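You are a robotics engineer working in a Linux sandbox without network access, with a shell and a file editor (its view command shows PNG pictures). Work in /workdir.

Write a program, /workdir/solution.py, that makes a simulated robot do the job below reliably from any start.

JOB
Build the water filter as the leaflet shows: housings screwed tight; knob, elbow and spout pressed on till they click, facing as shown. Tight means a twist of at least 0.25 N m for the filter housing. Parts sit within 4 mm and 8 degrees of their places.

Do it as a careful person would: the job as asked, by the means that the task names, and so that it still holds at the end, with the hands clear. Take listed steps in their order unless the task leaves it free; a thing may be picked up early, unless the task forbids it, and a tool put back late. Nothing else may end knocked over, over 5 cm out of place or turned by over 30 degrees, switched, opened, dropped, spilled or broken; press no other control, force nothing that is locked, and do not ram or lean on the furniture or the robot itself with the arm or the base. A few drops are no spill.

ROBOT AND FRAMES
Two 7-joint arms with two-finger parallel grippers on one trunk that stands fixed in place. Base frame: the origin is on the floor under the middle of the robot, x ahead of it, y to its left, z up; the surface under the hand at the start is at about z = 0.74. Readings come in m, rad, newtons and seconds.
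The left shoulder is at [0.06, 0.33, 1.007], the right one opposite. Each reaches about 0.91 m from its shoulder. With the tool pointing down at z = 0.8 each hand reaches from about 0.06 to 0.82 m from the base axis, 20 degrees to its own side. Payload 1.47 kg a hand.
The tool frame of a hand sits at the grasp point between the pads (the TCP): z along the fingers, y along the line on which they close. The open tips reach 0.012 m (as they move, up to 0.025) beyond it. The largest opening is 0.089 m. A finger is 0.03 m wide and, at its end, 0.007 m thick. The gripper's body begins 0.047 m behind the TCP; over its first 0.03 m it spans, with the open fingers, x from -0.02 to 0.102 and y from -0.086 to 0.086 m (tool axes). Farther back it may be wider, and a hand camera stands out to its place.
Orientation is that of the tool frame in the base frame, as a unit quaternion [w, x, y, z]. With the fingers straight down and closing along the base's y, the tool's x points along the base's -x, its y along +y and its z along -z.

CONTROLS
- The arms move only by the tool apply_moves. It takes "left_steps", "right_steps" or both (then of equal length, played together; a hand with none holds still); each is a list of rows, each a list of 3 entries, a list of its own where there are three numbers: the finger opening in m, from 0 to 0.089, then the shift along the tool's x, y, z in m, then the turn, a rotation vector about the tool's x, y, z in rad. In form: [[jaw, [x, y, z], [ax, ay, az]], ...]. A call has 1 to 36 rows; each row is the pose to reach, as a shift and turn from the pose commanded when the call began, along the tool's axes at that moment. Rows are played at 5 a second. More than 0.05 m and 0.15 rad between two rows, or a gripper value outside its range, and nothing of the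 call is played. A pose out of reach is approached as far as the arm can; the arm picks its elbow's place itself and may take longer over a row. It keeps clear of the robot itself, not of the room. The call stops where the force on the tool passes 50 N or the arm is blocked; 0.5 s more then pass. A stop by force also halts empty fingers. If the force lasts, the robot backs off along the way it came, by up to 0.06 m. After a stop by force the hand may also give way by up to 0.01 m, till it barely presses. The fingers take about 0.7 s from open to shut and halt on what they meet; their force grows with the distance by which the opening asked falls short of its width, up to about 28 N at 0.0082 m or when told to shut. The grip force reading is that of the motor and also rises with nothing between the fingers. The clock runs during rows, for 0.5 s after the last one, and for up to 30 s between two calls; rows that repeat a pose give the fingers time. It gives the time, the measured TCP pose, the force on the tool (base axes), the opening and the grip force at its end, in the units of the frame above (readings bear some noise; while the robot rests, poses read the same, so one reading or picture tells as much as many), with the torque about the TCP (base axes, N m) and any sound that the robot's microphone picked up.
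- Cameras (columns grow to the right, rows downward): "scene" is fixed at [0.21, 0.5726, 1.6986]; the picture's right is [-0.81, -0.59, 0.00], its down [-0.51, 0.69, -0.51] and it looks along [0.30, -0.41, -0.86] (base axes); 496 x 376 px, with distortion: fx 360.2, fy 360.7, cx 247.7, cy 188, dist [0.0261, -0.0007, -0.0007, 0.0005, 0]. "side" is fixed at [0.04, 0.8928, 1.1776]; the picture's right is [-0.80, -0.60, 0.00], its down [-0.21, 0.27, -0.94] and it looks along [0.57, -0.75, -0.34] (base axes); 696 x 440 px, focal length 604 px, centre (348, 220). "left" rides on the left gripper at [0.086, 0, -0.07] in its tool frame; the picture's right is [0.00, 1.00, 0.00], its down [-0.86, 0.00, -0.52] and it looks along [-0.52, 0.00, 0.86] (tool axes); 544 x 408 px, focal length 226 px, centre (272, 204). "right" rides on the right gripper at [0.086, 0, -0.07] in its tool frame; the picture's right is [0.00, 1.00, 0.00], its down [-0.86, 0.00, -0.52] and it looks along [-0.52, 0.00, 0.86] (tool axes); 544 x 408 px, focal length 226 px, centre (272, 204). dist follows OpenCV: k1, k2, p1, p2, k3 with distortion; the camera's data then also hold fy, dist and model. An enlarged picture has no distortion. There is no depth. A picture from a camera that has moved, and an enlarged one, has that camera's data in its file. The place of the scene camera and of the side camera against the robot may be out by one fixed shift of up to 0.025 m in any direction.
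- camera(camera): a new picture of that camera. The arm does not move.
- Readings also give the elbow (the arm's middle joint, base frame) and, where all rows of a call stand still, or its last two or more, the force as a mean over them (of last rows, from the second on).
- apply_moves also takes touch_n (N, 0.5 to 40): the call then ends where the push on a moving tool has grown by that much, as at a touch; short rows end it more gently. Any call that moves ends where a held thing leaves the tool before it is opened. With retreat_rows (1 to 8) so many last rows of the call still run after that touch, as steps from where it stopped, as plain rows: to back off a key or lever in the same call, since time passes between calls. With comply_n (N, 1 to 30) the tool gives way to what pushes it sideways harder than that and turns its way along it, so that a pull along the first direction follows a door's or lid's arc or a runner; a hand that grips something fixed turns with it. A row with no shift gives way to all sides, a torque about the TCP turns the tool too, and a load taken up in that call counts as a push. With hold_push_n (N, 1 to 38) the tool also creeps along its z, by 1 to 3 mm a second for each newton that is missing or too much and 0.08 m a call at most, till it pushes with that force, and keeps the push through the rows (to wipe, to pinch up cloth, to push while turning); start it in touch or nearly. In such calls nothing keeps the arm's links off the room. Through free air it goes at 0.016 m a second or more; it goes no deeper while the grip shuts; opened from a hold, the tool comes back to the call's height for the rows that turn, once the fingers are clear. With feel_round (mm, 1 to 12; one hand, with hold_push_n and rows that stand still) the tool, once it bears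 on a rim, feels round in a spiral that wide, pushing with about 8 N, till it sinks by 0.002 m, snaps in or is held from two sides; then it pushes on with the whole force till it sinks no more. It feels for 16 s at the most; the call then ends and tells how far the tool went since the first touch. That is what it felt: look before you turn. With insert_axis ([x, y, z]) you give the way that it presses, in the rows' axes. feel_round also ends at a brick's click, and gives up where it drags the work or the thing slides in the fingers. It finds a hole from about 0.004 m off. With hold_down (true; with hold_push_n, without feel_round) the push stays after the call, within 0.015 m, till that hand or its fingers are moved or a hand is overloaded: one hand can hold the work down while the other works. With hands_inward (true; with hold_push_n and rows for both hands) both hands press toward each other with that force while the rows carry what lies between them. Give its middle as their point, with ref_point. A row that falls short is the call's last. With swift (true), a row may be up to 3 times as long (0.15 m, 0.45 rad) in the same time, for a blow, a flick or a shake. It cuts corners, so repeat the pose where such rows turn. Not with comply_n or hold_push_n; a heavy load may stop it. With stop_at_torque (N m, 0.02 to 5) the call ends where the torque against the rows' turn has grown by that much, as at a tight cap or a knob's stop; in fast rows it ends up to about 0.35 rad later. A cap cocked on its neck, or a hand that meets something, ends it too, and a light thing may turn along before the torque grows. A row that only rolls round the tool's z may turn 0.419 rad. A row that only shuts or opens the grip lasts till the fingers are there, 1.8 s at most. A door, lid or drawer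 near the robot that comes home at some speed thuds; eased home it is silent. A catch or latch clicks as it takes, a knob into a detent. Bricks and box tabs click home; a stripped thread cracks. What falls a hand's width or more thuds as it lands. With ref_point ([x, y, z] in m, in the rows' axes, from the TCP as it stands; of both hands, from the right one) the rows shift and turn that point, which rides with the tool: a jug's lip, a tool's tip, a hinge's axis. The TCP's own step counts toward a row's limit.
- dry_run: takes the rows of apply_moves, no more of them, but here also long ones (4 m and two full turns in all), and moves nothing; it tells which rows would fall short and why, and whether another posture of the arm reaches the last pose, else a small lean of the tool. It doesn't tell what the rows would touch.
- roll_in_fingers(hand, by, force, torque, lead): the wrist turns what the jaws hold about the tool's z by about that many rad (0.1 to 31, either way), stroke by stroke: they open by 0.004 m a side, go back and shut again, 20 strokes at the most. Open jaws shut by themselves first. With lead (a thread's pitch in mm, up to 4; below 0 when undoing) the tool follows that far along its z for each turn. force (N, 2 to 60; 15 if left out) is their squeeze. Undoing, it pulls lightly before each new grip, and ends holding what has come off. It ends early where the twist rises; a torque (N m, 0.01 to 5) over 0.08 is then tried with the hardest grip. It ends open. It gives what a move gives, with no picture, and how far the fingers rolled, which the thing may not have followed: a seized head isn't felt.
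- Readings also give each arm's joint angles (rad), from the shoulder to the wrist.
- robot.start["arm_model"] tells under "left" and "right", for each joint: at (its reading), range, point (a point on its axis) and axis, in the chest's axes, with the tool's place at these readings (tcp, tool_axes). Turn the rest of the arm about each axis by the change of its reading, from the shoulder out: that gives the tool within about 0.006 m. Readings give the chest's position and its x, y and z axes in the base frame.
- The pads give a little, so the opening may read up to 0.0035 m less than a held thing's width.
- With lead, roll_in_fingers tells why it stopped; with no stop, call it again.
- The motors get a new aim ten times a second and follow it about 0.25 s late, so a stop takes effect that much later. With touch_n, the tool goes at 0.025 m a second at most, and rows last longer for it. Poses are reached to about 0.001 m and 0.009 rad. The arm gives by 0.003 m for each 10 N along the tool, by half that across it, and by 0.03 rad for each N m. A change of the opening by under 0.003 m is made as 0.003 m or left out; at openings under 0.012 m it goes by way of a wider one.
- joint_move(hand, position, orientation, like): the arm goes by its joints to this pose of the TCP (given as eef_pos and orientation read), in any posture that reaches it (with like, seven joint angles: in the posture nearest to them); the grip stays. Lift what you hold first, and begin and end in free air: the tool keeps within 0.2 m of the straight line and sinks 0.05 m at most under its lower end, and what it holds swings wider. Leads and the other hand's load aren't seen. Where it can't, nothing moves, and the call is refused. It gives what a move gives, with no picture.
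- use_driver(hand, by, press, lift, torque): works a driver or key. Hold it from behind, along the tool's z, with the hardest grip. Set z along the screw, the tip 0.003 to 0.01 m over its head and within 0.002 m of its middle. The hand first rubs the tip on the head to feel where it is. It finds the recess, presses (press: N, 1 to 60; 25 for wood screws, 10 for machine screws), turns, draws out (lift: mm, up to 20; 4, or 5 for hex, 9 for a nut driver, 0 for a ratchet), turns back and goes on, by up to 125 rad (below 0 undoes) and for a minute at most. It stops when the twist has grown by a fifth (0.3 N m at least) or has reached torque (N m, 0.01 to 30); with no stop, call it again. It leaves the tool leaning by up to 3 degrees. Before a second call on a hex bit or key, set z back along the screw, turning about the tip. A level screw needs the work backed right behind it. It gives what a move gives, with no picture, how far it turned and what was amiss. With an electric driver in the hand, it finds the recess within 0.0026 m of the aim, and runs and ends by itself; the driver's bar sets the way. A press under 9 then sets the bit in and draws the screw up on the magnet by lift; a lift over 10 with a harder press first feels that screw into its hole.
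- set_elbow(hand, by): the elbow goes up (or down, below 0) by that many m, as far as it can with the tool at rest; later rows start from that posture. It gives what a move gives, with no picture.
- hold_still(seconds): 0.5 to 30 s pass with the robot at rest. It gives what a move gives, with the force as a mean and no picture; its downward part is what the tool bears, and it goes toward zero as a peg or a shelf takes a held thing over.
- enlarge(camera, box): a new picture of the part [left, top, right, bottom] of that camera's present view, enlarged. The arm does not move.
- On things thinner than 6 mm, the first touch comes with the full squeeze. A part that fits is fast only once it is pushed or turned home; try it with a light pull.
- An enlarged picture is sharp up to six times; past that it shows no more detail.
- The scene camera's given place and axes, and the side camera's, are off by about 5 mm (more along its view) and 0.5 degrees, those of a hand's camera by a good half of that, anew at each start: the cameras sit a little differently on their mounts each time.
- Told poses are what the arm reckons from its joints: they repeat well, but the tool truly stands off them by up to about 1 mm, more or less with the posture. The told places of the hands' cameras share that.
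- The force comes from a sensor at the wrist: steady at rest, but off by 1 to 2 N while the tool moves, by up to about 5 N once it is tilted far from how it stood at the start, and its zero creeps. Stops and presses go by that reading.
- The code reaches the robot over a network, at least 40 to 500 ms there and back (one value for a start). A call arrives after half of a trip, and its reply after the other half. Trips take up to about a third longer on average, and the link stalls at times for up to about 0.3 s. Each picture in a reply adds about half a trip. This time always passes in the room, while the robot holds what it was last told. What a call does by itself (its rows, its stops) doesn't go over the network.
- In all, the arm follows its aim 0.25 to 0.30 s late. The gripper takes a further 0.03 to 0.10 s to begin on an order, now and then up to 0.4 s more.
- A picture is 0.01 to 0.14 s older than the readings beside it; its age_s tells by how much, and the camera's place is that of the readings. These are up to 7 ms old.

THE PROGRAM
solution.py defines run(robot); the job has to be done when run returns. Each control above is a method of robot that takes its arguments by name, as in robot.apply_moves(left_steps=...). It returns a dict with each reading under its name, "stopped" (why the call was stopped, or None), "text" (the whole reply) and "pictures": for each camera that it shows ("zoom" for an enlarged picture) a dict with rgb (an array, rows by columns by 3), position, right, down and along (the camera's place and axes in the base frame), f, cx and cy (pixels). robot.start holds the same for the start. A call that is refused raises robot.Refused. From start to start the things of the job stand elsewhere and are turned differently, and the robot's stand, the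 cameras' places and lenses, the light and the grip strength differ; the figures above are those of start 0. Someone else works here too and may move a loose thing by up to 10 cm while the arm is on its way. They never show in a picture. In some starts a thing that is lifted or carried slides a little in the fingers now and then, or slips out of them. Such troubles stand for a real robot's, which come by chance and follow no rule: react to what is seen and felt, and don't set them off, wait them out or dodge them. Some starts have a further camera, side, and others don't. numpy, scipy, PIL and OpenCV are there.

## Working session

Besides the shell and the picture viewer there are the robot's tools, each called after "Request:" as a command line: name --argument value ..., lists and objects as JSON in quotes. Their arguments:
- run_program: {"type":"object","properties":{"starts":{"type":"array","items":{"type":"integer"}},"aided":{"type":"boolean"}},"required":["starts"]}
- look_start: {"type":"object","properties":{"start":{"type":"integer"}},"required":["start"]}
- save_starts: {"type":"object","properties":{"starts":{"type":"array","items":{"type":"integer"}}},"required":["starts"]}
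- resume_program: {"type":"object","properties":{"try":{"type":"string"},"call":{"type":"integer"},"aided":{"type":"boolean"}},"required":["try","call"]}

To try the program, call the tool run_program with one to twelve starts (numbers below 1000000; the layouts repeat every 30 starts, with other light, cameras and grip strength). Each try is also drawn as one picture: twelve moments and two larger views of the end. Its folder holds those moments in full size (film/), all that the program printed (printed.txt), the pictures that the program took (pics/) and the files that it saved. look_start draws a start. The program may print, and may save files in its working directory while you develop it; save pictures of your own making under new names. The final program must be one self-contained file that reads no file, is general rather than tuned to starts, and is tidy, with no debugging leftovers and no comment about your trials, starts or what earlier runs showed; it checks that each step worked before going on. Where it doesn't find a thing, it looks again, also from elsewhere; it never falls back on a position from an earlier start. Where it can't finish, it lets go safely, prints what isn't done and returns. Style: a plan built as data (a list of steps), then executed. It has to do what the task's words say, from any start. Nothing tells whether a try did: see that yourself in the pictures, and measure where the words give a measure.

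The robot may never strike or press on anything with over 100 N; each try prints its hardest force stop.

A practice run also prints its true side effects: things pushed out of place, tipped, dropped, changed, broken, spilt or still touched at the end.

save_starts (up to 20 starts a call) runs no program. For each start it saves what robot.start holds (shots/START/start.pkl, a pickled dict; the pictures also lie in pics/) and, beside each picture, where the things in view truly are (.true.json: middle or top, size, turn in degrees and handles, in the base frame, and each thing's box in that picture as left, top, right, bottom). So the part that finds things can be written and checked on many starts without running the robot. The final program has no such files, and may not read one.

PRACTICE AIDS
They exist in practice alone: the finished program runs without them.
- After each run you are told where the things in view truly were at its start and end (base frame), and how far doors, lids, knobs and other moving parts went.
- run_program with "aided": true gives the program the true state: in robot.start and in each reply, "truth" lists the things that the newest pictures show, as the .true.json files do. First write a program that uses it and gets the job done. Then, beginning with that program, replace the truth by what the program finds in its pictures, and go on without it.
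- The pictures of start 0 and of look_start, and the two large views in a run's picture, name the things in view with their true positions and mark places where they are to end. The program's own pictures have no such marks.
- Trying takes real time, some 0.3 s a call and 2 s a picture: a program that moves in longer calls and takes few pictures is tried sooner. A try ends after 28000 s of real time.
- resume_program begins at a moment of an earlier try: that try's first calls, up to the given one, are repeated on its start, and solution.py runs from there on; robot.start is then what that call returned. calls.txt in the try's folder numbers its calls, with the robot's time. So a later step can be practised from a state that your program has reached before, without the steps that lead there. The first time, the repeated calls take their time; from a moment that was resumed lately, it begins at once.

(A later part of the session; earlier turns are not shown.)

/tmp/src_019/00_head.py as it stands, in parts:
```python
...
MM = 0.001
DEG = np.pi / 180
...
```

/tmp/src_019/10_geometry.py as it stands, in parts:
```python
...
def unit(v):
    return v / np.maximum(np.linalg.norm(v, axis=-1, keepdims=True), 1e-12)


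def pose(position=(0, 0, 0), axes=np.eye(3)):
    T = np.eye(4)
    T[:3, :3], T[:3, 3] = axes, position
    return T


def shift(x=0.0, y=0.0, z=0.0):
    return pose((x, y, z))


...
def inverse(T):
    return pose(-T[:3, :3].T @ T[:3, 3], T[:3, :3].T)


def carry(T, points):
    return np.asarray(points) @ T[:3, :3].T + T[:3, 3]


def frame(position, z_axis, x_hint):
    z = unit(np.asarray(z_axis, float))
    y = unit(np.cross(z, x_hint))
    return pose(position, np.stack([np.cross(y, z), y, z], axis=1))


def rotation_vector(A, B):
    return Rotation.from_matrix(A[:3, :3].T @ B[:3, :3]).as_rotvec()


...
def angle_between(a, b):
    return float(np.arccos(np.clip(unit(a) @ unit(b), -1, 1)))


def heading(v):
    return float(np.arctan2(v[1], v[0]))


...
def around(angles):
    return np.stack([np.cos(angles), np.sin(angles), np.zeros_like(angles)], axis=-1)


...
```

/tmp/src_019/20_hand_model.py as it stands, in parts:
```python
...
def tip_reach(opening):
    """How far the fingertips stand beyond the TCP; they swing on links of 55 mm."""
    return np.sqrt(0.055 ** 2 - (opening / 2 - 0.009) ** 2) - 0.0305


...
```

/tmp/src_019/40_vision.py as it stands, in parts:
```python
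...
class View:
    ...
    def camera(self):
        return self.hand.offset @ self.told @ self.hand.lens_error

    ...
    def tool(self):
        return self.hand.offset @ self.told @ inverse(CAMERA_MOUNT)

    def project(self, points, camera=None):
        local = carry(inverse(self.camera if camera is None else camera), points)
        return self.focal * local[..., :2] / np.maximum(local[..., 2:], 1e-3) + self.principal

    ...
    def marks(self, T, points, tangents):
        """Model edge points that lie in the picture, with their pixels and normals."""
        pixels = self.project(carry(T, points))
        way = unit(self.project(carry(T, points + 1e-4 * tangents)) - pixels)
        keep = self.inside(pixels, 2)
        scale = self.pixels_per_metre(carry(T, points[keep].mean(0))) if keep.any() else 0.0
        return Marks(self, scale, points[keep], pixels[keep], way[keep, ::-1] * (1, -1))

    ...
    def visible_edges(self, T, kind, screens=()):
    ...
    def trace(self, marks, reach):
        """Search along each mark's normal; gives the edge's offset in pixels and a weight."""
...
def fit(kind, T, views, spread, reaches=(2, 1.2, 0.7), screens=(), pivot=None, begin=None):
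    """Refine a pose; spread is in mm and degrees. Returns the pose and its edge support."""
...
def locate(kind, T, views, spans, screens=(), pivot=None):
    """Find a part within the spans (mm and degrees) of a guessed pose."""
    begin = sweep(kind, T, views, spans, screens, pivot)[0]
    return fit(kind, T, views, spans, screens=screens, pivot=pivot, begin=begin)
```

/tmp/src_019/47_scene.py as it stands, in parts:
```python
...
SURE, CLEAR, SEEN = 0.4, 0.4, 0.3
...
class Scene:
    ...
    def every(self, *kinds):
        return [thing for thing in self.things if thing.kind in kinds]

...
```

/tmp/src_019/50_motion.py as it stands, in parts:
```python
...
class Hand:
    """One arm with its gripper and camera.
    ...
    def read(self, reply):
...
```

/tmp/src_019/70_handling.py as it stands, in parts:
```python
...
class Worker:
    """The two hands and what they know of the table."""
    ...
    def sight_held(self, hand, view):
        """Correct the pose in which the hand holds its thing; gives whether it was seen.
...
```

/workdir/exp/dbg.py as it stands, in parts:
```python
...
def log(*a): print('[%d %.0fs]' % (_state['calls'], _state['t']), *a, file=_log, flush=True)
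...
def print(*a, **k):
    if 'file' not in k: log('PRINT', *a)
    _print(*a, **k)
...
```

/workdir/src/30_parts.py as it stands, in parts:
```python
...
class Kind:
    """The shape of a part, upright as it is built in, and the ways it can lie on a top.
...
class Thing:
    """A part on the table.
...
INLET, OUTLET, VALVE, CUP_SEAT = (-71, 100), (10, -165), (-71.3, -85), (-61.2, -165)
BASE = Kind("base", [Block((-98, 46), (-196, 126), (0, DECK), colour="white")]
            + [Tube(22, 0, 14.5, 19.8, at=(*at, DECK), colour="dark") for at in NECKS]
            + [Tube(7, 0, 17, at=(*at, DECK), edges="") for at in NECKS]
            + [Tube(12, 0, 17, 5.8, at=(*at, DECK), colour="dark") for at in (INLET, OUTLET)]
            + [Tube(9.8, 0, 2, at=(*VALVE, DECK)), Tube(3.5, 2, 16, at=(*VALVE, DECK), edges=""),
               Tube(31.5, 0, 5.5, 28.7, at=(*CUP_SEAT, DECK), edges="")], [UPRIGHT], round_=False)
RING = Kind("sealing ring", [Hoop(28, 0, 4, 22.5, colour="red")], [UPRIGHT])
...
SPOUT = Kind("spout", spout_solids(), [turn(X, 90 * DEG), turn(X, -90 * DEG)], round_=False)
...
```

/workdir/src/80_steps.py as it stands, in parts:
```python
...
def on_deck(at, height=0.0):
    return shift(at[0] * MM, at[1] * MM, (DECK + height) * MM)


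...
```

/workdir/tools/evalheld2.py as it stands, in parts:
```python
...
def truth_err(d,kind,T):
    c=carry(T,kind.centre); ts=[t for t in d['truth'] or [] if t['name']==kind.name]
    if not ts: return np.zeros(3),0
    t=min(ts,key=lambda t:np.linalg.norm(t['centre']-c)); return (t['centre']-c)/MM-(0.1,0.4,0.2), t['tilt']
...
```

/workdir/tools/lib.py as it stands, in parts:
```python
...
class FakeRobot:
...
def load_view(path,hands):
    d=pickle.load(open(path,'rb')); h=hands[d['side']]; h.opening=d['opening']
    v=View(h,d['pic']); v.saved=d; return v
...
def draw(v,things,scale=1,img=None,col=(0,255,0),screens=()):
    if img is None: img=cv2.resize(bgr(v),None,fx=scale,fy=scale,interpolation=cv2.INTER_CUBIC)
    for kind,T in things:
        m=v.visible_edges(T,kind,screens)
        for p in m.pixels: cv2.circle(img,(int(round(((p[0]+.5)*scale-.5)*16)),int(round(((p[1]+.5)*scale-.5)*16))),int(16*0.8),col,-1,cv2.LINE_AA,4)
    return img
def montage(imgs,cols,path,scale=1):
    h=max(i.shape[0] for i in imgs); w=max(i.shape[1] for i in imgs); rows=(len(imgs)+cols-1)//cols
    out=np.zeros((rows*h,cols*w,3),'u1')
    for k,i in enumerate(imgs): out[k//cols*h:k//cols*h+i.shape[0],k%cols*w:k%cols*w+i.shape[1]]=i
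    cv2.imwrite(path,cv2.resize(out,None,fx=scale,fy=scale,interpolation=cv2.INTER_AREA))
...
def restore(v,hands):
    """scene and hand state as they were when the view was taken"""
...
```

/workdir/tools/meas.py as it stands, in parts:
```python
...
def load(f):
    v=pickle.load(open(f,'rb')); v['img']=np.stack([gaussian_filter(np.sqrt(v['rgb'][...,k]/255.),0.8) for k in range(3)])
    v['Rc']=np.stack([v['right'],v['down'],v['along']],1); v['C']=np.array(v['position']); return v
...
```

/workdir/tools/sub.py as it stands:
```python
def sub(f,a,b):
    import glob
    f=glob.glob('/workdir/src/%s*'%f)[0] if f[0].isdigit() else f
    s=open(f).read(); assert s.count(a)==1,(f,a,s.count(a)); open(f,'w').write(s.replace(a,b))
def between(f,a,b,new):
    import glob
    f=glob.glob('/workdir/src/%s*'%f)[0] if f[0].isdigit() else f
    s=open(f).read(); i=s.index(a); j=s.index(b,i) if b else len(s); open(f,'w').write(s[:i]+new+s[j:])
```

```bash
cd /workdir; python3 - <<'EOF'
import pickle,numpy as np
np.set_printoptions(precision=1,suppress=True,linewidth=200)
o=pickle.load(open('/tmp/held2.pkl','rb'))
f=lambda e:'%5.1f%5.1f%5.1f'%tuple(e)
for r in o:
    e=r['err']
    if np.linalg.norm(e[0])>2.8 or np.linalg.norm(e[1][:2])>2.3:
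        print(r['run'][1:],r['n'],r['k'],r['kind'][-5:],'l%2d'%np.degrees(np.arccos(min(1,-r['tool'][2,2]))),'t%d'%r['tilt'],'prior',f(e[0]),'|near %.2f'%r['s'][1],f(e[1]),'|slid %.2f'%r['s'][2],f(e[2]),'|free %.2f'%r['s'][3],f(e[3]))
ok=[r for r in o if np.linalg.norm(r['err'][0])<2.8]
for kind in sorted({r['kind'] for r in ok}):
    rs=[r for r in ok if r['kind']==kind]
    print(kind,len(rs),*['%s xy rms %.2f max %.1f s%.2f'%(nm,np.sqrt(np.mean([np.sum(r['err'][i][:2]**2) for r in rs])),max(np.linalg.norm(r['err'][i][:2]) for r in rs),np.median([r['s'][i] for r in rs])) for i,nm in enumerate(('prior','near','slid','free'))],'gain slid-near max %.2f'%max(r['s'][2]-r['s'][1] for r in rs),sep=' | ')
EOF
```

```text
17 1 49  plug l10 t1 prior  -2.4  0.3  0.4 |near 0.84  -2.6  0.5  0.3 |slid 0.82  -1.3  0.0  2.1 |free 0.87  -1.7  0.2  1.5
17 2 27  ring l20 t15 prior  -4.4 -2.1 -4.2 |near 0.54  -5.2 -2.5 -4.6 |slid 0.50  -3.4 -2.0  7.0 |free 0.48  -3.5 -2.0  6.8
17 3 23  ring l20 t13 prior  -3.7 -3.0 -5.1 |near 0.39  -5.1 -2.8 -5.4 |slid 0.38  -4.0 -3.2 14.6 |free 0.39  -3.8 -3.1 14.6
17 3 24  ring l28 t10 prior  -0.0  0.1  4.9 |near 0.73   0.2  0.7  5.7 |slid 0.80   0.2  1.2  6.9 |free 0.80   0.2  1.4  7.4
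17 3 25  ring l27 t6 prior   0.2  0.2  7.6 |near 0.90   0.4  0.9  6.0 |slid 0.85   0.4  0.4  4.6 |free 0.91   0.3  0.4  4.6
17 3 49  plug l 0 t0 prior   1.1  0.7 -2.2 |near 0.60   2.4  2.0 -2.3 |slid 0.71   0.2 -0.2  1.4 |free 0.70   0.7  0.3  0.8
17 5 38 ridge l 0 t0 prior   1.5  2.0 -3.3 |near 0.70   2.0  2.4 -3.3 |slid 0.78   1.5  1.7 -2.0 |free 0.83   1.2  1.3 -1.2
17 5 50  plug l 0 t1 prior   1.4  2.4  0.4 |near 0.65   1.4  2.2  0.4 |slid 0.75   0.8  1.7  1.3 |free 0.71  -0.0  0.9  2.2
17 7 51 using l49 t0 prior   0.1 -1.0 -3.1 |near 0.90  -0.7  2.0 -0.6 |slid 0.92   0.4 -2.7  0.4 |free 0.91   0.1 -1.5  0.3
17 7 56 using l 0 t0 prior  -0.0  1.0 -3.5 |near 0.59  -0.5 -0.6 -3.5 |slid 0.54  -0.7 -0.5  0.2 |free 0.54  -0.7 -0.8  0.4
17 8 29  ring l20 t8 prior  -0.7 -1.7  2.9 |near 0.64  -0.4 -1.3  3.0 |slid 0.61  -0.5 -1.3  2.8 |free 0.63  -0.5 -1.3  2.6
17 9 36 ridge l30 t0 prior  -2.2 -2.0 -0.6 |near 0.81  -1.4 -1.5 -0.0 |slid 0.72  -1.8 -1.7 -0.8 |free 0.73  -1.5 -1.5  1.0
17 9 62 elbow l35 t31 prior  -1.9 -1.6  1.5 |near 0.79  -0.9  0.5  0.5 |slid 0.78  -0.9  0.5  0.4 |free 0.86  -0.9  0.2  0.3
19 10 28  ring l20 t10 prior   1.4  2.9 -5.6 |near 0.47   1.4  0.2 -4.2 |slid 0.69  -0.5 -0.9  2.8 |free 0.79  -0.7 -1.2  2.4
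19 10 48  plug l10 t1 prior  -1.6 -1.3 -0.3 |near 0.73  -2.4 -0.9 -0.4 |slid 0.88  -0.4 -1.5  2.2 |free 0.89  -0.7 -1.3  1.6
19 11 77 elbow l60 t92 prior  -0.5 -0.3  3.0 |near 0.32  -0.4  0.3  3.5 |slid 0.30  -3.0 -0.5  0.4 |free 0.31  -4.9 -0.7 -0.2
19 11 79 elbow l10 t86 prior  -2.3 -0.1  0.4 |near 0.45  -2.6  0.1  0.4 |slid 0.38  -6.3  0.3 -0.9 |free 0.38  -6.8  0.1 -1.7
19 11 84 elbow l 9 t86 prior  -5.1  0.8  0.1 |near 0.35  -4.2  0.8  0.3 |slid 0.39  -2.9  0.3 -1.1 |free 0.40  -3.6  0.5 -2.7
19 13 20  ring l 0 t5 prior   1.2  2.1  1.9 |near 0.44   1.6  1.6  1.5 |slid 0.36   1.1 -0.2  3.5 |free 0.48   1.6  1.9  1.0
19 13 35 ridge l 0 t0 prior   1.3  2.2  1.1 |near 0.78   0.6  0.8  1.1 |slid 0.62   0.7  1.4  1.7 |free 0.64   0.3  0.4  2.8
19 13 59 using l 0 t0 prior   1.3  3.0  0.0 |near 0.47   0.6  3.2  0.0 |slid 0.62   0.5  2.1  0.6 |free 0.68   0.1  1.3  1.1
19 13 61 using l50 t0 prior   0.3  0.1  3.1 |near 0.80   0.8 -1.0  2.4 |slid 0.78   1.0 -1.8  2.3 |free 0.80   0.6 -0.3  2.3
19 13 63 using l 0 t0 prior   1.1  2.7  0.3 |near 0.49   0.6  1.7  0.3 |slid 0.61  -0.1  0.5  1.2 |free 0.64  -0.6 -0.2  1.7
19 13 65 using l50 t0 prior   0.6  0.1  3.0 |near 0.93   1.3 -2.0  1.7 |slid 0.93   1.4 -2.3  1.6 |free 0.92   1.0 -0.9  1.5
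19 15 23  ring l19 t0 prior  -2.7 -1.9 -0.2 |near 0.91  -1.7 -1.8 -0.0 |slid 0.95  -1.7 -1.9 -0.2 |free 0.93  -1.9 -2.3 -1.1
19 15 47  plug l 0 t1 prior   1.1  2.8 -0.0 |near 0.67   1.1  2.7 -0.0 |slid 0.68   0.9  2.4  0.3 |free 0.76  -0.5  0.3  2.5
19 15 53 using l39 t2 prior  -1.4  2.8  0.6 |near 0.67  -1.7  2.3  1.1 |slid 0.64  -1.2  1.3  1.2 |free 0.68  -0.9  0.6  1.5
19 15 59 using l 0 t0 prior   0.9  3.8  0.7 |near 0.48   0.5  2.7  0.7 |slid 0.60  -0.8  1.3  1.6 |free 0.64  -1.1  1.0  1.8
19 15 61 using l 1 t92 prior   1.1 -2.7-11.3 |near 0.19   1.6 -3.4-11.4 |slid 0.49   1.2 -2.4 -0.8 |free 0.63  -0.1 -1.0 -0.3
19 17 27  ring l20 t11 prior  -1.4 -2.0  1.7 |near 0.42  -0.2 -1.8  2.6 |slid 0.71  -0.1 -1.9 -3.1 |free 0.73  -0.3 -2.5 -4.2
19 17 37 ridge l20 t0 prior  -1.7 -2.3 -0.5 |near 0.73  -1.0 -1.7 -0.1 |slid 0.62  -1.4 -2.3 -1.2 |free 0.67  -1.0 -2.0 -0.2
19 17 40 ridge l 0 t0 prior  -0.9 -2.3  0.5 |near 0.78  -0.9 -2.2  0.5 |slid 0.82  -0.8 -2.2 -0.6 |free 0.82  -1.0 -2.4 -0.3
19 17 52  plug l20 t1 prior  -2.3 -1.8 -0.7 |near 0.95  -1.2 -1.9 -0.3 |slid 0.94  -1.2 -2.0 -0.5 |free 0.94  -1.2 -2.0 -0.4
19 17 63 using l 0 t0 prior  -0.4 -0.7-16.6 |near 0.44  -0.6 -1.7-16.6 |slid 0.65  -0.2 -2.7  2.1 |free 0.67  -0.1 -2.9  2.3
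19 17 72 p cup l 0 t0 prior  -0.8 -1.9  0.8 |near 0.69  -1.1 -2.2  0.8 |slid 0.71  -0.8 -2.0  0.4 |free 0.72  -0.9 -2.1  0.6
19 18 65 using l 0 t0 prior   0.7  3.1 -0.2 |near 0.43  -0.8  2.4 -0.2 |slid 0.57  -1.1  1.2  0.1 |free 0.59  -1.6  0.7  0.5
19 18 73  knob l20 t0 prior  -2.0  2.2  0.5 |near 0.80  -1.7  1.4  0.9 |slid 0.81  -2.0  1.9 -1.1 |free 0.77  -2.0  2.0 -1.3
19 19 36 ridge l10 t0 prior  -2.8 -0.9  0.2 |near 0.81  -1.7 -0.5  0.4 |slid 0.79  -2.3 -1.1 -1.0 |free 0.86  -1.9 -0.7  0.0
19 30 36  ring l20 t14 prior  -4.7 -3.9 -4.8 |near 0.36  -5.0 -4.8 -5.0 |slid 0.42  -5.0 -3.7  5.5 |free 0.41  -5.2 -3.7  5.3
black cartridge | 19 | prior xy rms 1.21 max 2.4 s0.00 | near xy rms 1.16 max 2.4 s0.78 | slid xy rms 1.10 max 2.3 s0.76 | free xy rms 1.18 max 2.6 s0.75 | gain slid-near max 0.04
blue cartridge | 20 | prior xy rms 1.54 max 2.4 s0.00 | near xy rms 1.17 max 2.0 s0.79 | slid xy rms 1.67 max 4.3 s0.78 | free xy rms 1.59 max 4.3 s0.80 | gain slid-near max 0.12
drip cup | 6 | prior xy rms 1.18 max 2.1 s0.00 | near xy rms 1.54 max 2.5 s0.67 | slid xy rms 1.28 max 2.1 s0.73 | free xy rms 1.31 max 2.3 s0.75 | gain slid-near max 0.13
drip grate | 6 | prior xy rms 1.32 max 2.2 s0.00 | near xy rms 1.50 max 2.1 s0.94 | slid xy rms 1.19 max 1.9 s0.94 | free xy rms 1.44 max 2.3 s0.95 | gain slid-near max 0.14
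end plug | 58 | prior xy rms 1.40 max 2.4 s0.00 | near xy rms 1.29 max 3.1 s0.75 | slid xy rms 1.05 max 2.1 s0.75 | free xy rms 1.26 max 2.4 s0.79 | gain slid-near max 0.15
filter housing | 84 | prior xy rms 1.12 max 2.3 s0.00 | near xy rms 1.01 max 2.2 s0.69 | slid xy rms 1.24 max 4.1 s0.68 | free xy rms 1.27 max 4.1 s0.71 | gain slid-near max 0.16
inlet elbow | 17 | prior xy rms 1.19 max 2.3 s0.00 | near xy rms 1.02 max 2.6 s0.77 | slid xy rms 2.00 max 6.3 s0.78 | free xy rms 2.18 max 6.8 s0.78 | gain slid-near max 0.13
sealing ring | 58 | prior xy rms 1.20 max 2.5 s0.00 | near xy rms 1.17 max 2.3 s0.93 | slid xy rms 1.15 max 2.2 s0.94 | free xy rms 1.21 max 2.4 s0.96 | gain slid-near max 0.29
tap knob | 10 | prior xy rms 1.58 max 2.2 s0.00 | near xy rms 1.15 max 1.8 s0.86 | slid xy rms 1.28 max 1.9 s0.82 | free xy rms 1.29 max 2.4 s0.86 | gain slid-near max 0.03
white cartridge | 19 | prior xy rms 1.31 max 2.7 s0.00 | near xy rms 1.09 max 1.7 s0.77 | slid xy rms 1.11 max 2.3 s0.75 | free xy rms 1.05 max 2.0 s0.78 | gain slid-near max 0.12
```

```bash
cd /workdir; cat > /tmp/t.py <<'EOF'
exec(open('/workdir/tools/evalheld2.py').read().split('out=[]')[0])
o=pickle.load(open('/tmp/held2.pkl','rb')); ims=[]
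f=lambda e:'%5.1f%5.1f%5.1f'%tuple(e)
for r in o:
    if 'ring' in r['kind'] and r['s'][1]<0.8:
        n=r['n']; hands={s:Hand(FakeRobot(n),s) for s in ('left','right')}
        v=load_view(f"/workdir/runs/{r['run']}_start{n}/v{r['k']:03d}.pkl",hands); restore(v,hands); d=v.saved
        T=v.tool@d['hold']; pads=v.tool@shift(z=tip_reach(v.opening)-0.003)
        D=locate(RING,T,[v],(4,0,0,16,12,0),pivot=pads)[0]
        D,s=fit(RING,D,[v],(3,3,0,5,5,0),pivot=pads)
        print(r['run'],n,r['k'],'t%d'%r['tilt'],'w%.1f'%(v.opening/MM),'prior',f(r['err'][0]),'near %.2f'%r['s'][1],'slid %.2f'%r['s'][2],'free %.2f'%r['s'][3],'droop %.2f'%s,f(truth_err(d,RING,D)[0]),'tilt %.0f'%(angle_between(D[:3,2],Z)/DEG))
        if r['s'][1]<0.55: ims.append(cv2.resize(draw(v,[(RING,D)]),(400,300)))
montage(ims,3,'/tmp/m.png')
EOF
python3 /tmp/t.py
```

```text
017 1 24 t8 w4.4 prior  -1.6 -1.0  0.4 near 0.63 slid 0.73 free 0.70 droop 0.96  -1.2  0.1 -1.7 tilt 7
017 2 27 t15 w4.8 prior  -4.4 -2.1 -4.2 near 0.54 slid 0.50 free 0.48 droop 0.97   0.4  0.4 -0.1 tilt 16
017 3 23 t13 w5.2 prior  -3.7 -3.0 -5.1 near 0.39 slid 0.38 free 0.39 droop 0.55  -3.5 -4.0 -2.4 tilt 24
017 3 24 t10 w4.8 prior  -0.0  0.1  4.9 near 0.73 slid 0.80 free 0.80 droop 0.84   0.1  1.1  5.9 tilt 4
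017 3 29 t8 w4.4 prior   0.1 -0.3  0.8 near 0.75 slid 0.79 free 0.81 droop 0.94  -0.3  0.4 -1.8 tilt 6
017 6 24 t12 w4.4 prior   0.4 -0.4  1.2 near 0.51 slid 0.60 free 0.70 droop 0.91  -1.1  0.3 -3.0 tilt 10
017 6 28 t6 w4.8 prior  -0.2 -0.6  0.3 near 0.65 slid 0.82 free 0.81 droop 0.95  -0.0 -1.4 -2.0 tilt 6
017 7 28 t13 w4.8 prior  -1.0  0.4  0.1 near 0.42 slid 0.69 free 0.67 droop 0.82  -0.0 -0.1 -2.9 tilt 9
017 8 25 t6 w4.4 prior  -0.8 -1.6  0.3 near 0.69 slid 0.83 free 0.89 droop 0.96  -0.3 -2.2 -2.0 tilt 5
017 8 29 t8 w4.8 prior  -0.7 -1.7  2.9 near 0.64 slid 0.61 free 0.63 droop 1.00  -0.8 -1.5 -0.5 tilt 7
019 10 23 t16 w4.4 prior  -0.0 -0.3  2.2 near 0.45 slid 0.58 free 0.65 droop 0.89  -1.6  1.1 -2.8 tilt 12
019 10 28 t10 w5.2 prior   1.4  2.9 -5.6 near 0.47 slid 0.69 free 0.79 droop 0.53   0.8  0.9 -8.8 tilt 11
019 11 34 t1 w9.6 prior   0.4  0.2  1.0 near 0.74 slid 0.91 free 0.89 droop 0.64  -1.4 -1.4  0.2 tilt 3
019 12 20 t1 w10.4 prior  -1.1 -0.2  0.7 near 0.75 slid 0.95 free 0.97 droop 0.75  -1.0 -0.3  0.1 tilt 2
019 13 20 t5 w10.5 prior   1.2  2.1  1.9 near 0.44 slid 0.36 free 0.48 droop 0.92   0.5  0.7  0.3 tilt 5
019 17 27 t11 w4.4 prior  -1.4 -2.0  1.7 near 0.42 slid 0.71 free 0.73 droop 0.96  -0.5 -2.8 -1.9 tilt 10
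019 18 20 t3 w10.2 prior  -0.7  0.0  2.1 near 0.65 slid 0.94 free 0.98 droop 0.62   0.2  1.6  0.4 tilt 5
019 19 27 t0 w10.5 prior  -2.0 -0.9  0.8 near 0.77 slid 0.97 free 0.93 droop 0.81  -1.1 -1.9  0.4 tilt 1
019 30 36 t14 w5.2 prior  -4.7 -3.9 -4.8 near 0.36 slid 0.42 free 0.41 droop 0.51  -2.4 -2.0 -7.9 tilt 14
```

```bash
cd /workdir; python3 - <<'EOF'
exec(open('tools/sub.py').read())
between('70','    def sight_held','    # -- taking and putting','''    def sight_held(self, hand, view):
        """Correct the pose in which the hand holds its thing; gives whether it was seen.

        A ring may droop, and other things may have slid down between the pads, before or after
        they were turned over. As one picture hardly tells depth, these need a clearly better fit.
        """
        kind, T = hand.held.kind, view.tool @ hand.hold
        pads = view.tool @ shift(z=tip_reach(hand.opening) - (3 if kind is RING else 10) * MM)
        sway, spin = 3 if kind is RING else 1, 0.7 if kind.round else 3

        def drooped():
            rough = locate(kind, T, [view], (4, 0, 0, 16, 12, 0), pivot=pads)[0]
            return fit(kind, rough, [view], (3, sway, 0, 5, 5, 0), pivot=pads)

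        def slid(way):
            track = frame(pads[:3, 3], way, np.cross(pads[:3, 1], way))
            rough = locate(kind, pose(0.01 * unit(way)) @ T, [view], (0, 0, 11, 0, 10, 0), pivot=track)[0]
            return fit(kind, rough, [view], (0, sway, 3, 0.7, 3, spin), pivot=track)

        once_down = -T[:3, :3] @ hand.held.haunts[0][2, :3]
        ways = [-Z] if once_down[2] < -0.9 else [-Z, once_down, once_down - Z]
        still = fit(kind, T, [view], (3, sway, 0, 0.7, 3, spin), (3, 2, 1.2, 0.7), pivot=pads)
        shifted = drooped() if kind is RING else max(map(slid, ways), key=lambda one: one[1])
        free = fit(kind, shifted[0], [view], (3, sway, 3, 0.7, 3, spin), pivot=pads)
        (T, support), _ = max((still, 0), (shifted, 0.08), (free, 0.14), key=lambda one: one[0][1] - one[1])
        if support > CLEAR:
            hand.hold, hand.held.pose = inverse(view.tool) @ T, T
        return support > CLEAR

''')
EOF
cat > /tmp/t.py <<'EOF'
exec(open('/workdir/tools/lib.py').read())
import re
ims=[]
for run in ('017','019'):
  for dirn in sorted(glob.glob(f'/workdir/runs/{run}_start*')):
    n=int(dirn.split('start')[1]); hands={s:Hand(FakeRobot(n),s) for s in ('left','right')}
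    for k in re.findall(r'held v(\d+) spout',open(dirn+'/log.txt').read())[:1]:
        v=load_view(f'{dirn}/v{int(k):03d}.pkl',hands); restore(v,hands); h=v.hand; h.hold=v.saved['hold']@shift(z=3*MM); h.held=Thing(SPOUT,v.tool@h.hold); h.held.haunts=[h.held.pose]
        T0=h.held.pose; _f=fit; sups=[]
        def fit(*a,**k):
            r=_f(*a,**k); sups.append(round(r[1],2)); return r
        ok=Worker.sight_held(None,h,v); fit=_f
        print(run,n,k,ok,sups,'stem moved',((carry(h.held.pose,(0,0,-.016))-carry(T0,(0,0,-.016)))/MM).round(1),(T0[:3,:3]@rotation_vector(T0,h.held.pose)/DEG).round(1),v.size,v.focal)
        p=v.project(carry(T0,(0,0,0.015))).astype(int)*2; im=draw(v,[(SPOUT,h.held.pose)],2); ims.append(im[max(p[1]-200,0):p[1]+200,max(p[0]-160,0):p[0]+160])
montage(ims,4,'/tmp/m.png')
EOF
python3 /tmp/t.py
```

```text
017 1 78 True [0.7, 0.66, 0.74, 0.69] stem moved [-0.   4.3  0.4] [ 3.9  0.5 -0.5] [544 408] 226.4
017 2 79 True [0.7, 0.68, 0.75, 0.71] stem moved [0.6 3.9 0.6] [ 3.3 -0.3  0.2] [544 408] 226.4
019 10 79 True [0.77, 0.79, 0.78, 0.77] stem moved [0.2 4.5 0.6] [ 3.9 -0.4  0.3] [544 408] 226.4
019 16 79 True [0.81, 0.82, 0.82, 0.84] stem moved [0.1 4.9 0.4] [ 4.6  0.2 -0.2] [544 408] 226.4
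019 17 79 True [0.69, 0.78, 0.85, 0.89] stem moved [0.1 7.4 0.5] [ 5.6  0.1 -0. ] [544 408] 226.4
019 18 87 True [0.7, 0.64, 0.65, 0.84] stem moved [-0.   5.4 -0.3] [ 3.6  0.3 -0.4] [544 408] 226.4
```

```bash
cd /workdir; for a in "017 1" "017 2" "019 17" "019 18"; do set -- $a; grep -A400 "TAKE.*spout" runs/$1_start$2/log.txt | grep -B1 -A0 "TAKE\|held\|LOWERED\|snap\|SIGHT" | tr -s ' ' | cut -c1-150 | grep -v "^--"| head -14; done
```

```text
[527 1295s] TAKE [ 0.59 -0.379 0.831] spout r c5.9 g0.0 w9 p-50 [yaw101 lean50>yaw89 lean50] to [ 0.601 -0.181 0.787]
[535 1316s] locate v76 spout sup 0.62 col 0.60 moved [ 0. -0.2 0. ] [0. 0. 0.3] 
[535 1316s] SIGHT spout True [ 0.6235 -0.3726 0.765 ] yaw 11.7
[543 1332s] locate v78 spout HELD sup 0.49 col 0.26 moved [0. 6.9 0.3] [-3. 0. 0.] 
[543 1332s] held v78 spout True moved [-5.8 -0.2 7. ] [ 0.3 5.2 -0.7] 
[546 1339s] . r [ 0.6007 -0.2078 0.8525] w9.7 F [ 0.8 0.3 -0.8] J3 0.0 J7 0.8 stopped in row 11 (right hand): TOUCH; the commanded pose now lies on th
[547 1350s] . r [ 0.604 -0.2023 0.8474] w9.7 F [-2.1 -0.3 0.6] J3 0.0 J7 0.9 stopped in row 2 (right hand): it sank and bears again, or is held from t
[547 1350s] LOWERED spout True [3.2 5.9 0.4]
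[553 1356s] . r [ 0.604 -0.2025 0.8467] w9.7 F [-3.6 -1. 12.2] J3 0.0 J7 0.9 
[554 1357s] . r [ 0.6016 -0.2022 0.8455] w9.7 F [-10.5 -2.1 13.9] J3 0.0 J7 0.8 heard: snap
[562 1370s] locate v79 spout sup 0.72 col 0.63 moved [ 0.2 -2.2 0. ] [0. 0. 1.8] 
[562 1370s] SIGHT spout True [ 0.6009 -0.1816 0.786 ] yaw 1.7
[541 1278s] TAKE [ 0.662 -0.187 0.831] spout r c6.0 g0.0 w9 p-50 [yaw96 lean50>yaw89 lean50] to [0.649 0.019 0.787]
[550 1298s] locate v77 spout sup 0.56 col 0.52 moved [-0.2 0.2 0. ] [ 0. 0. -0.2] 
[550 1298s] SIGHT spout True [ 0.6961 -0.1839 0.765 ] yaw 6.8
[560 1316s] locate v79 spout HELD sup 0.77 col 0.26 moved [ 0. -3.6 2.1] [-2.3 0. 0. ] 
[560 1316s] held v79 spout True moved [-2.1 0.2 0.6] [-0. 2.5 -1. ] 
[566 1343s] . r [ 0.6517 -0.0022 0.8457] w9.7 F [-1.2 1.7 6.6] J3 0.0 J7 1.1 the right tool went since the first touch: [-0.0003, -0.0003, -0.003]
[566 1343s] LOWERED spout True [-0.1 -0.1 -1.5]
[571 1347s] . r [ 0.6525 -0.0027 0.8452] w9.7 F [-2.1 1.1 14.4] J3 0.0 J7 1.1 
[572 1348s] . r [ 0.6512 -0.0018 0.8431] w9.7 F [-4.4 0.7 14.4] J3 0.0 J7 1.1 heard: snap
[580 1360s] locate v80 spout sup 0.48 col 0.57 moved [-0.5 0.1 0. ] [ 0. 0. -0.1] 
[580 1360s] SIGHT spout True [0.6493 0.0191 0.786 ] yaw -0.2
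[527 1324s] TAKE [ 0.593 -0.227 0.831] spout r c6.0 g0.0 w9 p-50 [yaw84 lean50>yaw90 lean50] to [ 0.6 -0.028 0.787]
[534 1334s] locate v77 spout sup 0.71 col 0.57 moved [-1.2 -1.1 0. ] [ 0. 0. -0.8] 
[534 1334s] SIGHT spout True [ 0.6267 -0.2316 0.765 ] yaw -5.7
[543 1351s] locate v79 spout HELD sup 0.56 col 0.26 moved [-0.1 1. 10.5] [-5.9 0. -0. ] 
[543 1351s] held v79 spout True moved [-1.8 0.3 0.7] [ 0. 2.7 -0.5] 
[548 1359s] . r [ 0.6007 -0.049 0.8659] w9.5 F [ 0.2 -0.1 -1.1] J3 0.3 J7 1.0 stopped in row 3 (right hand): TOUCH; the commanded pose now lies on the
[549 1362s] . r [ 0.6005 -0.0499 0.8527] w9.5 F [-0.2 -0.2 1.3] J3 0.3 J7 1.0 stopped in row 2 (right hand): it sank and bears again, or is held from 
[549 1362s] LOWERED spout True [ 0.1 -1.4 5. ]
[556 1369s] . r [ 0.6003 -0.0502 0.8521] w9.5 F [-1.2 -0.7 12.3] J3 0.3 J7 1.0 
[557 1370s] . r [ 0.5993 -0.0478 0.851 ] w9.5 F [-2.8 1.6 13. ] J3 0.3 J7 1.0 heard: snap
[565 1381s] locate v80 spout sup 0.73 col 0.55 moved [-0.8 -0.7 0. ] [0. 0. 0.7] 
[565 1381s] SIGHT spout True [ 0.5987 -0.0285 0.786 ] yaw 0.5
[589 1424s] TAKE [ 0.627 -0.28 0.831] spout r c6.0 g0.0 w9 p-50 [yaw90 lean50>yaw89 lean50] to [ 0.6 -0.081 0.787]
[596 1435s] locate v85 spout sup 0.66 col 0.54 moved [0.8 0.4 0. ] [0. 0. 0.3] 
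[596 1435s] SIGHT spout True [ 0.6616 -0.2796 0.765 ] yaw -0.2
[606 1453s] locate v87 spout HELD sup 0.73 col 0.26 moved [ 0.1 10.4 -0. ] [-4.1 0. 0. ] 
[606 1453s] held v87 spout True moved [-0.4 0.7 0.9] [ 0.1 3.4 -1.8] 
[611 1462s] . r [ 0.6003 -0.1016 0.8619] w9.6 F [ 1.6 -1.1 0.5] J3 0.1 J7 1.0 stopped in row 6 (right hand): TOUCH; the commanded pose now lies on the
[612 1465s] . r [ 0.5999 -0.1025 0.8486] w9.6 F [ 1.1 -0.6 1.4] J3 0.1 J7 0.9 stopped in row 2 (right hand): it sank and bears again, or is held from 
[612 1465s] LOWERED spout True [-0.5 -1.5 0.4]
[617 1469s] . r [ 0.6 -0.1028 0.8479] w9.6 F [-0.5 -0.7 11. ] J3 0.1 J7 0.9 
[618 1470s] . r [ 0.5983 -0.1003 0.8469] w9.9 F [-3.9 0.9 11.5] J3 0.1 J7 0.9 heard: snap
[626 1481s] locate v88 spout sup 0.68 col 0.66 moved [-0.9 -0.2 0. ] [0. 0. 0.5] 
[626 1481s] SIGHT spout True [ 0.5983 -0.0815 0.786 ] yaw 0.1
```

View /tmp/m.png

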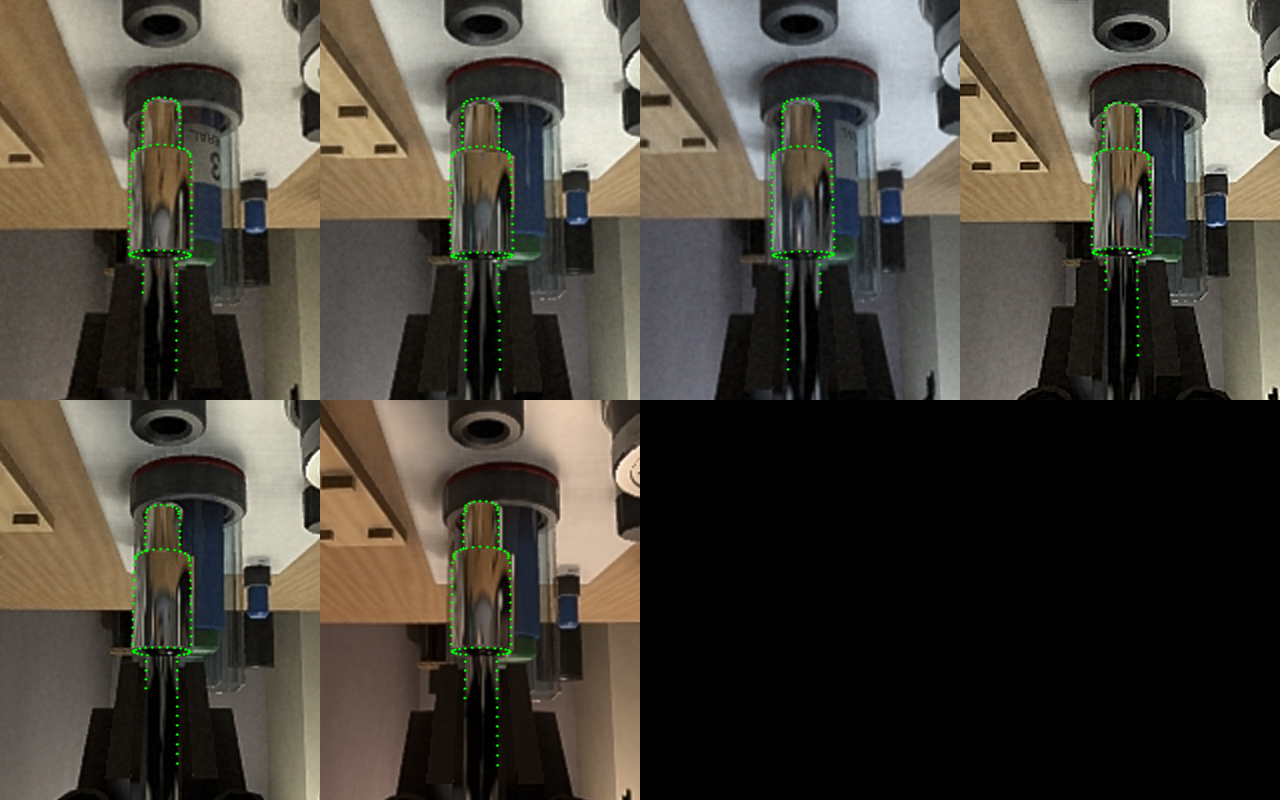

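```bash
cd /workdir; for b in 0.6 0.9; do sed -i -E "s/Tube\(5.5, -16, 0, [^)]*\)/Tube(5.5, -16, 0, bevel=$b, edges=\"foot sides\")/" src/30_parts.py; python3 /tmp/t.py | cut -c1-110; done
```

```text
017 1 78 True [0.67, 0.68, 0.69, 0.71] stem moved [-0.1  3.4  0.3] [ 3.1  0.7 -0.6] [544 408] 226.4
017 2 79 True [0.7, 0.71, 0.69, 0.7] stem moved [-0.   4.1  0.6] [ 3.5  0.  -0.1] [544 408] 226.4
019 10 79 True [0.74, 0.8, 0.79, 0.8] stem moved [0.1 3.5 0.5] [ 3.  -0.3  0.2] [544 408] 226.4
019 16 79 True [0.8, 0.83, 0.81, 0.82] stem moved [0.1 4.1 0.3] [ 3.8  0.2 -0.2] [544 408] 226.4
019 17 79 True [0.78, 0.79, 0.86, 0.85] stem moved [0.1 6.8 0.4] [ 5.1  0.1 -0.1] [544 408] 226.4
019 18 87 True [0.76, 0.73, 0.78, 0.84] stem moved [-0.   3.4 -0.1] [ 3.5  0.3 -0.3] [544 408] 226.4
017 1 78 True [0.7, 0.65, 0.73, 0.71] stem moved [0.  4.6 0.5] [ 4.2  0.5 -0.5] [544 408] 226.4
017 2 79 True [0.7, 0.65, 0.65, 0.66] stem moved [ 1.  -0.6 -0. ] [-0.6 -1.   1.1] [544 408] 226.4
019 10 79 True [0.72, 0.79, 0.77, 0.74] stem moved [0.2 3.9 0.6] [ 3.4 -0.3  0.2] [544 408] 226.4
019 16 79 True [0.81, 0.82, 0.81, 0.84] stem moved [0.1 4.4 0.4] [ 4.1  0.2 -0.2] [544 408] 226.4
019 17 79 True [0.8, 0.75, 0.85, 0.88] stem moved [0.  4.9 0.5] [ 4.5  0.2 -0.1] [544 408] 226.4
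019 18 87 True [0.71, 0.7, 0.79, 0.83] stem moved [-0.1  3.3 -0.2] [ 3.3  0.4 -0.4] [544 408] 226.4
```

```bash
cd /workdir; sed -i -E "s/Tube\(5.5, -16, 0, [^)]*\)/Tube(5.5, -16, 0, bevel=0.6, edges=\"foot sides\")/" src/30_parts.py; cat > /tmp/t2.py <<'EOF'
exec(open('/workdir/tools/lib.py').read())
for run,n,k,off in (('017',1,78,(3.2,5.9,.4)),('017',2,79,(-.1,-.1,-1.5)),('019',17,79,(.1,-1.4,5)),('019',18,87,(-.5,-1.5,.4))):
    dirn=f'/workdir/runs/{run}_start{n}'; hands={s:Hand(FakeRobot(n),s) for s in ('left','right')}
    v=load_view(f'{dirn}/v{k:03d}.pkl',hands); S=restore(v,hands); h=v.hand; h.hold=v.saved['hold']@shift(z=3*MM); nominal=h.hold
    h.held=Thing(SPOUT,v.tool@h.hold); h.held.haunts=[h.held.pose]
    old=pickle.load(open(f'{dirn}/v{k+1:03d}.pkl','rb'))['hold']
    seat=S.every(BASE)[0].pose@on_deck(OUTLET,14+1.3)
    tool=pose(np.array(off)*MM)@seat@inverse(old)
    Worker.sight_held(None,h,v)
    for nm,H in (('nominal',nominal),('new',h.hold)):
        print(run,n,nm,((carry(tool@H,(0,0,-.012))-carry(seat,(0,0,-.009)))/MM).round(1),(tool@H)[:3,2].round(3))
EOF
python3 /tmp/t2.py
```

```text
017 1 nominal [ 2.   3.5 -0.5] [ 0.012 -0.091  0.996]
017 1 new [1.9 6.6 0.1] [ 0.023 -0.145  0.989]
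017 2 nominal [-0.9  1.  -3.2] [ 0.013 -0.043  0.999]
017 2 new [-0.9  4.8 -2.4] [ 0.013 -0.104  0.995]
019 17 nominal [-0.2  0.3  3.8] [ 0.007 -0.047  0.999]
019 17 new [-0.1  6.7  4.5] [ 0.009 -0.136  0.991]
019 18 nominal [-1.7  1.3 -0.1] [ 0.024 -0.059  0.998]
019 18 new [-1.6  4.5 -0.1] [ 0.029 -0.12   0.993]
```

```bash
cd /workdir; cat > /tmp/t3.py <<'EOF'
exec(open('/workdir/tools/lib.py').read())
V=[]
for run,n,k in (('017',1,78),('017',2,79),('019',17,79),('019',18,87),('019',10,79),('019',16,79)):
    hands={s:Hand(FakeRobot(n),s) for s in ('left','right')}
    v=load_view(f'/workdir/runs/{run}_start{n}/v{k:03d}.pkl',hands); restore(v,hands); V.append((v,v.tool@v.saved['hold']@shift(z=3*MM)))
# per-feature residuals at the nominal pose
def resid(v,T,solid,which):
    K=Kind('x',[solid]); m=v.visible_edges(T,K); 
    if not len(m.points): return None
    return m
for v,T in V:
    T,_=fit(SPOUT,T,[v],(2,0,2,0,0,0),(3,2,1.2,.7),pivot=pose(T[:3,3]))
    out=[]
    for nm,r,zs in (('stem',5.5,(-13,-8,-3)),('sleeve',8.8,(3,10,18,27)),('riser',4.6,(33,36))):
        for z in zs:
            eye=carry(inverse(T),v.camera[:3,3]); a=heading(eye); d=np.arccos(r*MM/np.hypot(*eye[:2])); w=[]
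            for s in (-1,1):
                p=around(np.array([a+s*d]*3))*r*MM+np.array([[0,0,z-1],[0,0,z],[0,0,z+1]])*MM
                m=v.marks(T,p,np.tile(Z,(3,1))); o,wt=v.trace(m,3); sign=np.sign(((m.pixels-v.project(carry(T,(0,0,z*MM))))*m.normals).sum(1))
                w.append(np.median(o*sign)/m.scale/MM)
            out.append('%s%d %.1f'%(nm[:2],z,r+np.mean(w)))
    for nm,r,z,side in (('tip',5.5,-16,1),('slfoot',8.8,0,1),('sltop_near',8.8,30,1),('sltop_far',8.8,30,-1)):
        ang=a+(0 if side>0 else np.pi)+np.array([-.9,-.75,.75,.9] if side<0 else [-.3,-.1,.1,.3]); p=around(ang)*r*MM+z*MM*Z
        m=v.marks(T,p,around(ang+np.pi/2)); o,wt=v.trace(m,3); up=((v.project(carry(T,p+MM*Z))-m.pixels)*m.normals).sum(1)
        out.append('%s %.1f'%(nm,z+np.median(o/up)))
    print(((T-(v.tool@v.saved['hold']@shift(z=3*MM)))[:3,3]/MM).round(1),' '.join(out))
EOF
python3 /tmp/t3.py
```

```text
[ 0.2  0.  -0. ] st-13 5.5 st-8 5.6 st-3 5.3 sl3 8.5 sl10 9.4 sl18 8.5 sl27 9.1 ri33 4.4 ri36 4.7 tip -15.6 slfoot 0.6 sltop_near 29.5 sltop_far 30.6
[0.4 0.  0.1] st-13 5.2 st-8 5.8 st-3 5.2 sl3 9.1 sl10 8.5 sl18 8.6 sl27 8.9 ri33 4.7 ri36 4.9 tip -15.7 slfoot -0.5 sltop_near 29.8 sltop_far 30.7
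[-0.5  0.  -0.4] st-13 5.2 st-8 5.1 st-3 5.1 sl3 9.0 sl10 8.4 sl18 9.0 sl27 9.2 ri33 4.8 ri36 4.7 tip -15.3 slfoot 0.9 sltop_near 29.9 sltop_far 30.5
[-0.5  0.   0.6] st-13 5.9 st-8 5.9 st-3 5.8 sl3 9.0 sl10 9.0 sl18 8.7 sl27 9.2 ri33 4.6 ri36 4.9 tip -14.3 slfoot 0.6 sltop_near 30.5 sltop_far 29.3
[-0.1  0.  -0. ] st-13 5.2 st-8 5.2 st-3 5.2 sl3 8.6 sl10 8.9 sl18 8.6 sl27 8.7 ri33 4.8 ri36 4.8 tip -16.3 slfoot -0.2 sltop_near 29.6 sltop_far 29.8
[ 0.2  0.  -0.2] st-13 5.2 st-8 5.8 st-3 5.8 sl3 8.7 sl10 8.6 sl18 8.7 sl27 8.3 ri33 4.5 ri36 4.4 tip -16.3 slfoot 0.0 sltop_near 29.5 sltop_far 29.1
```

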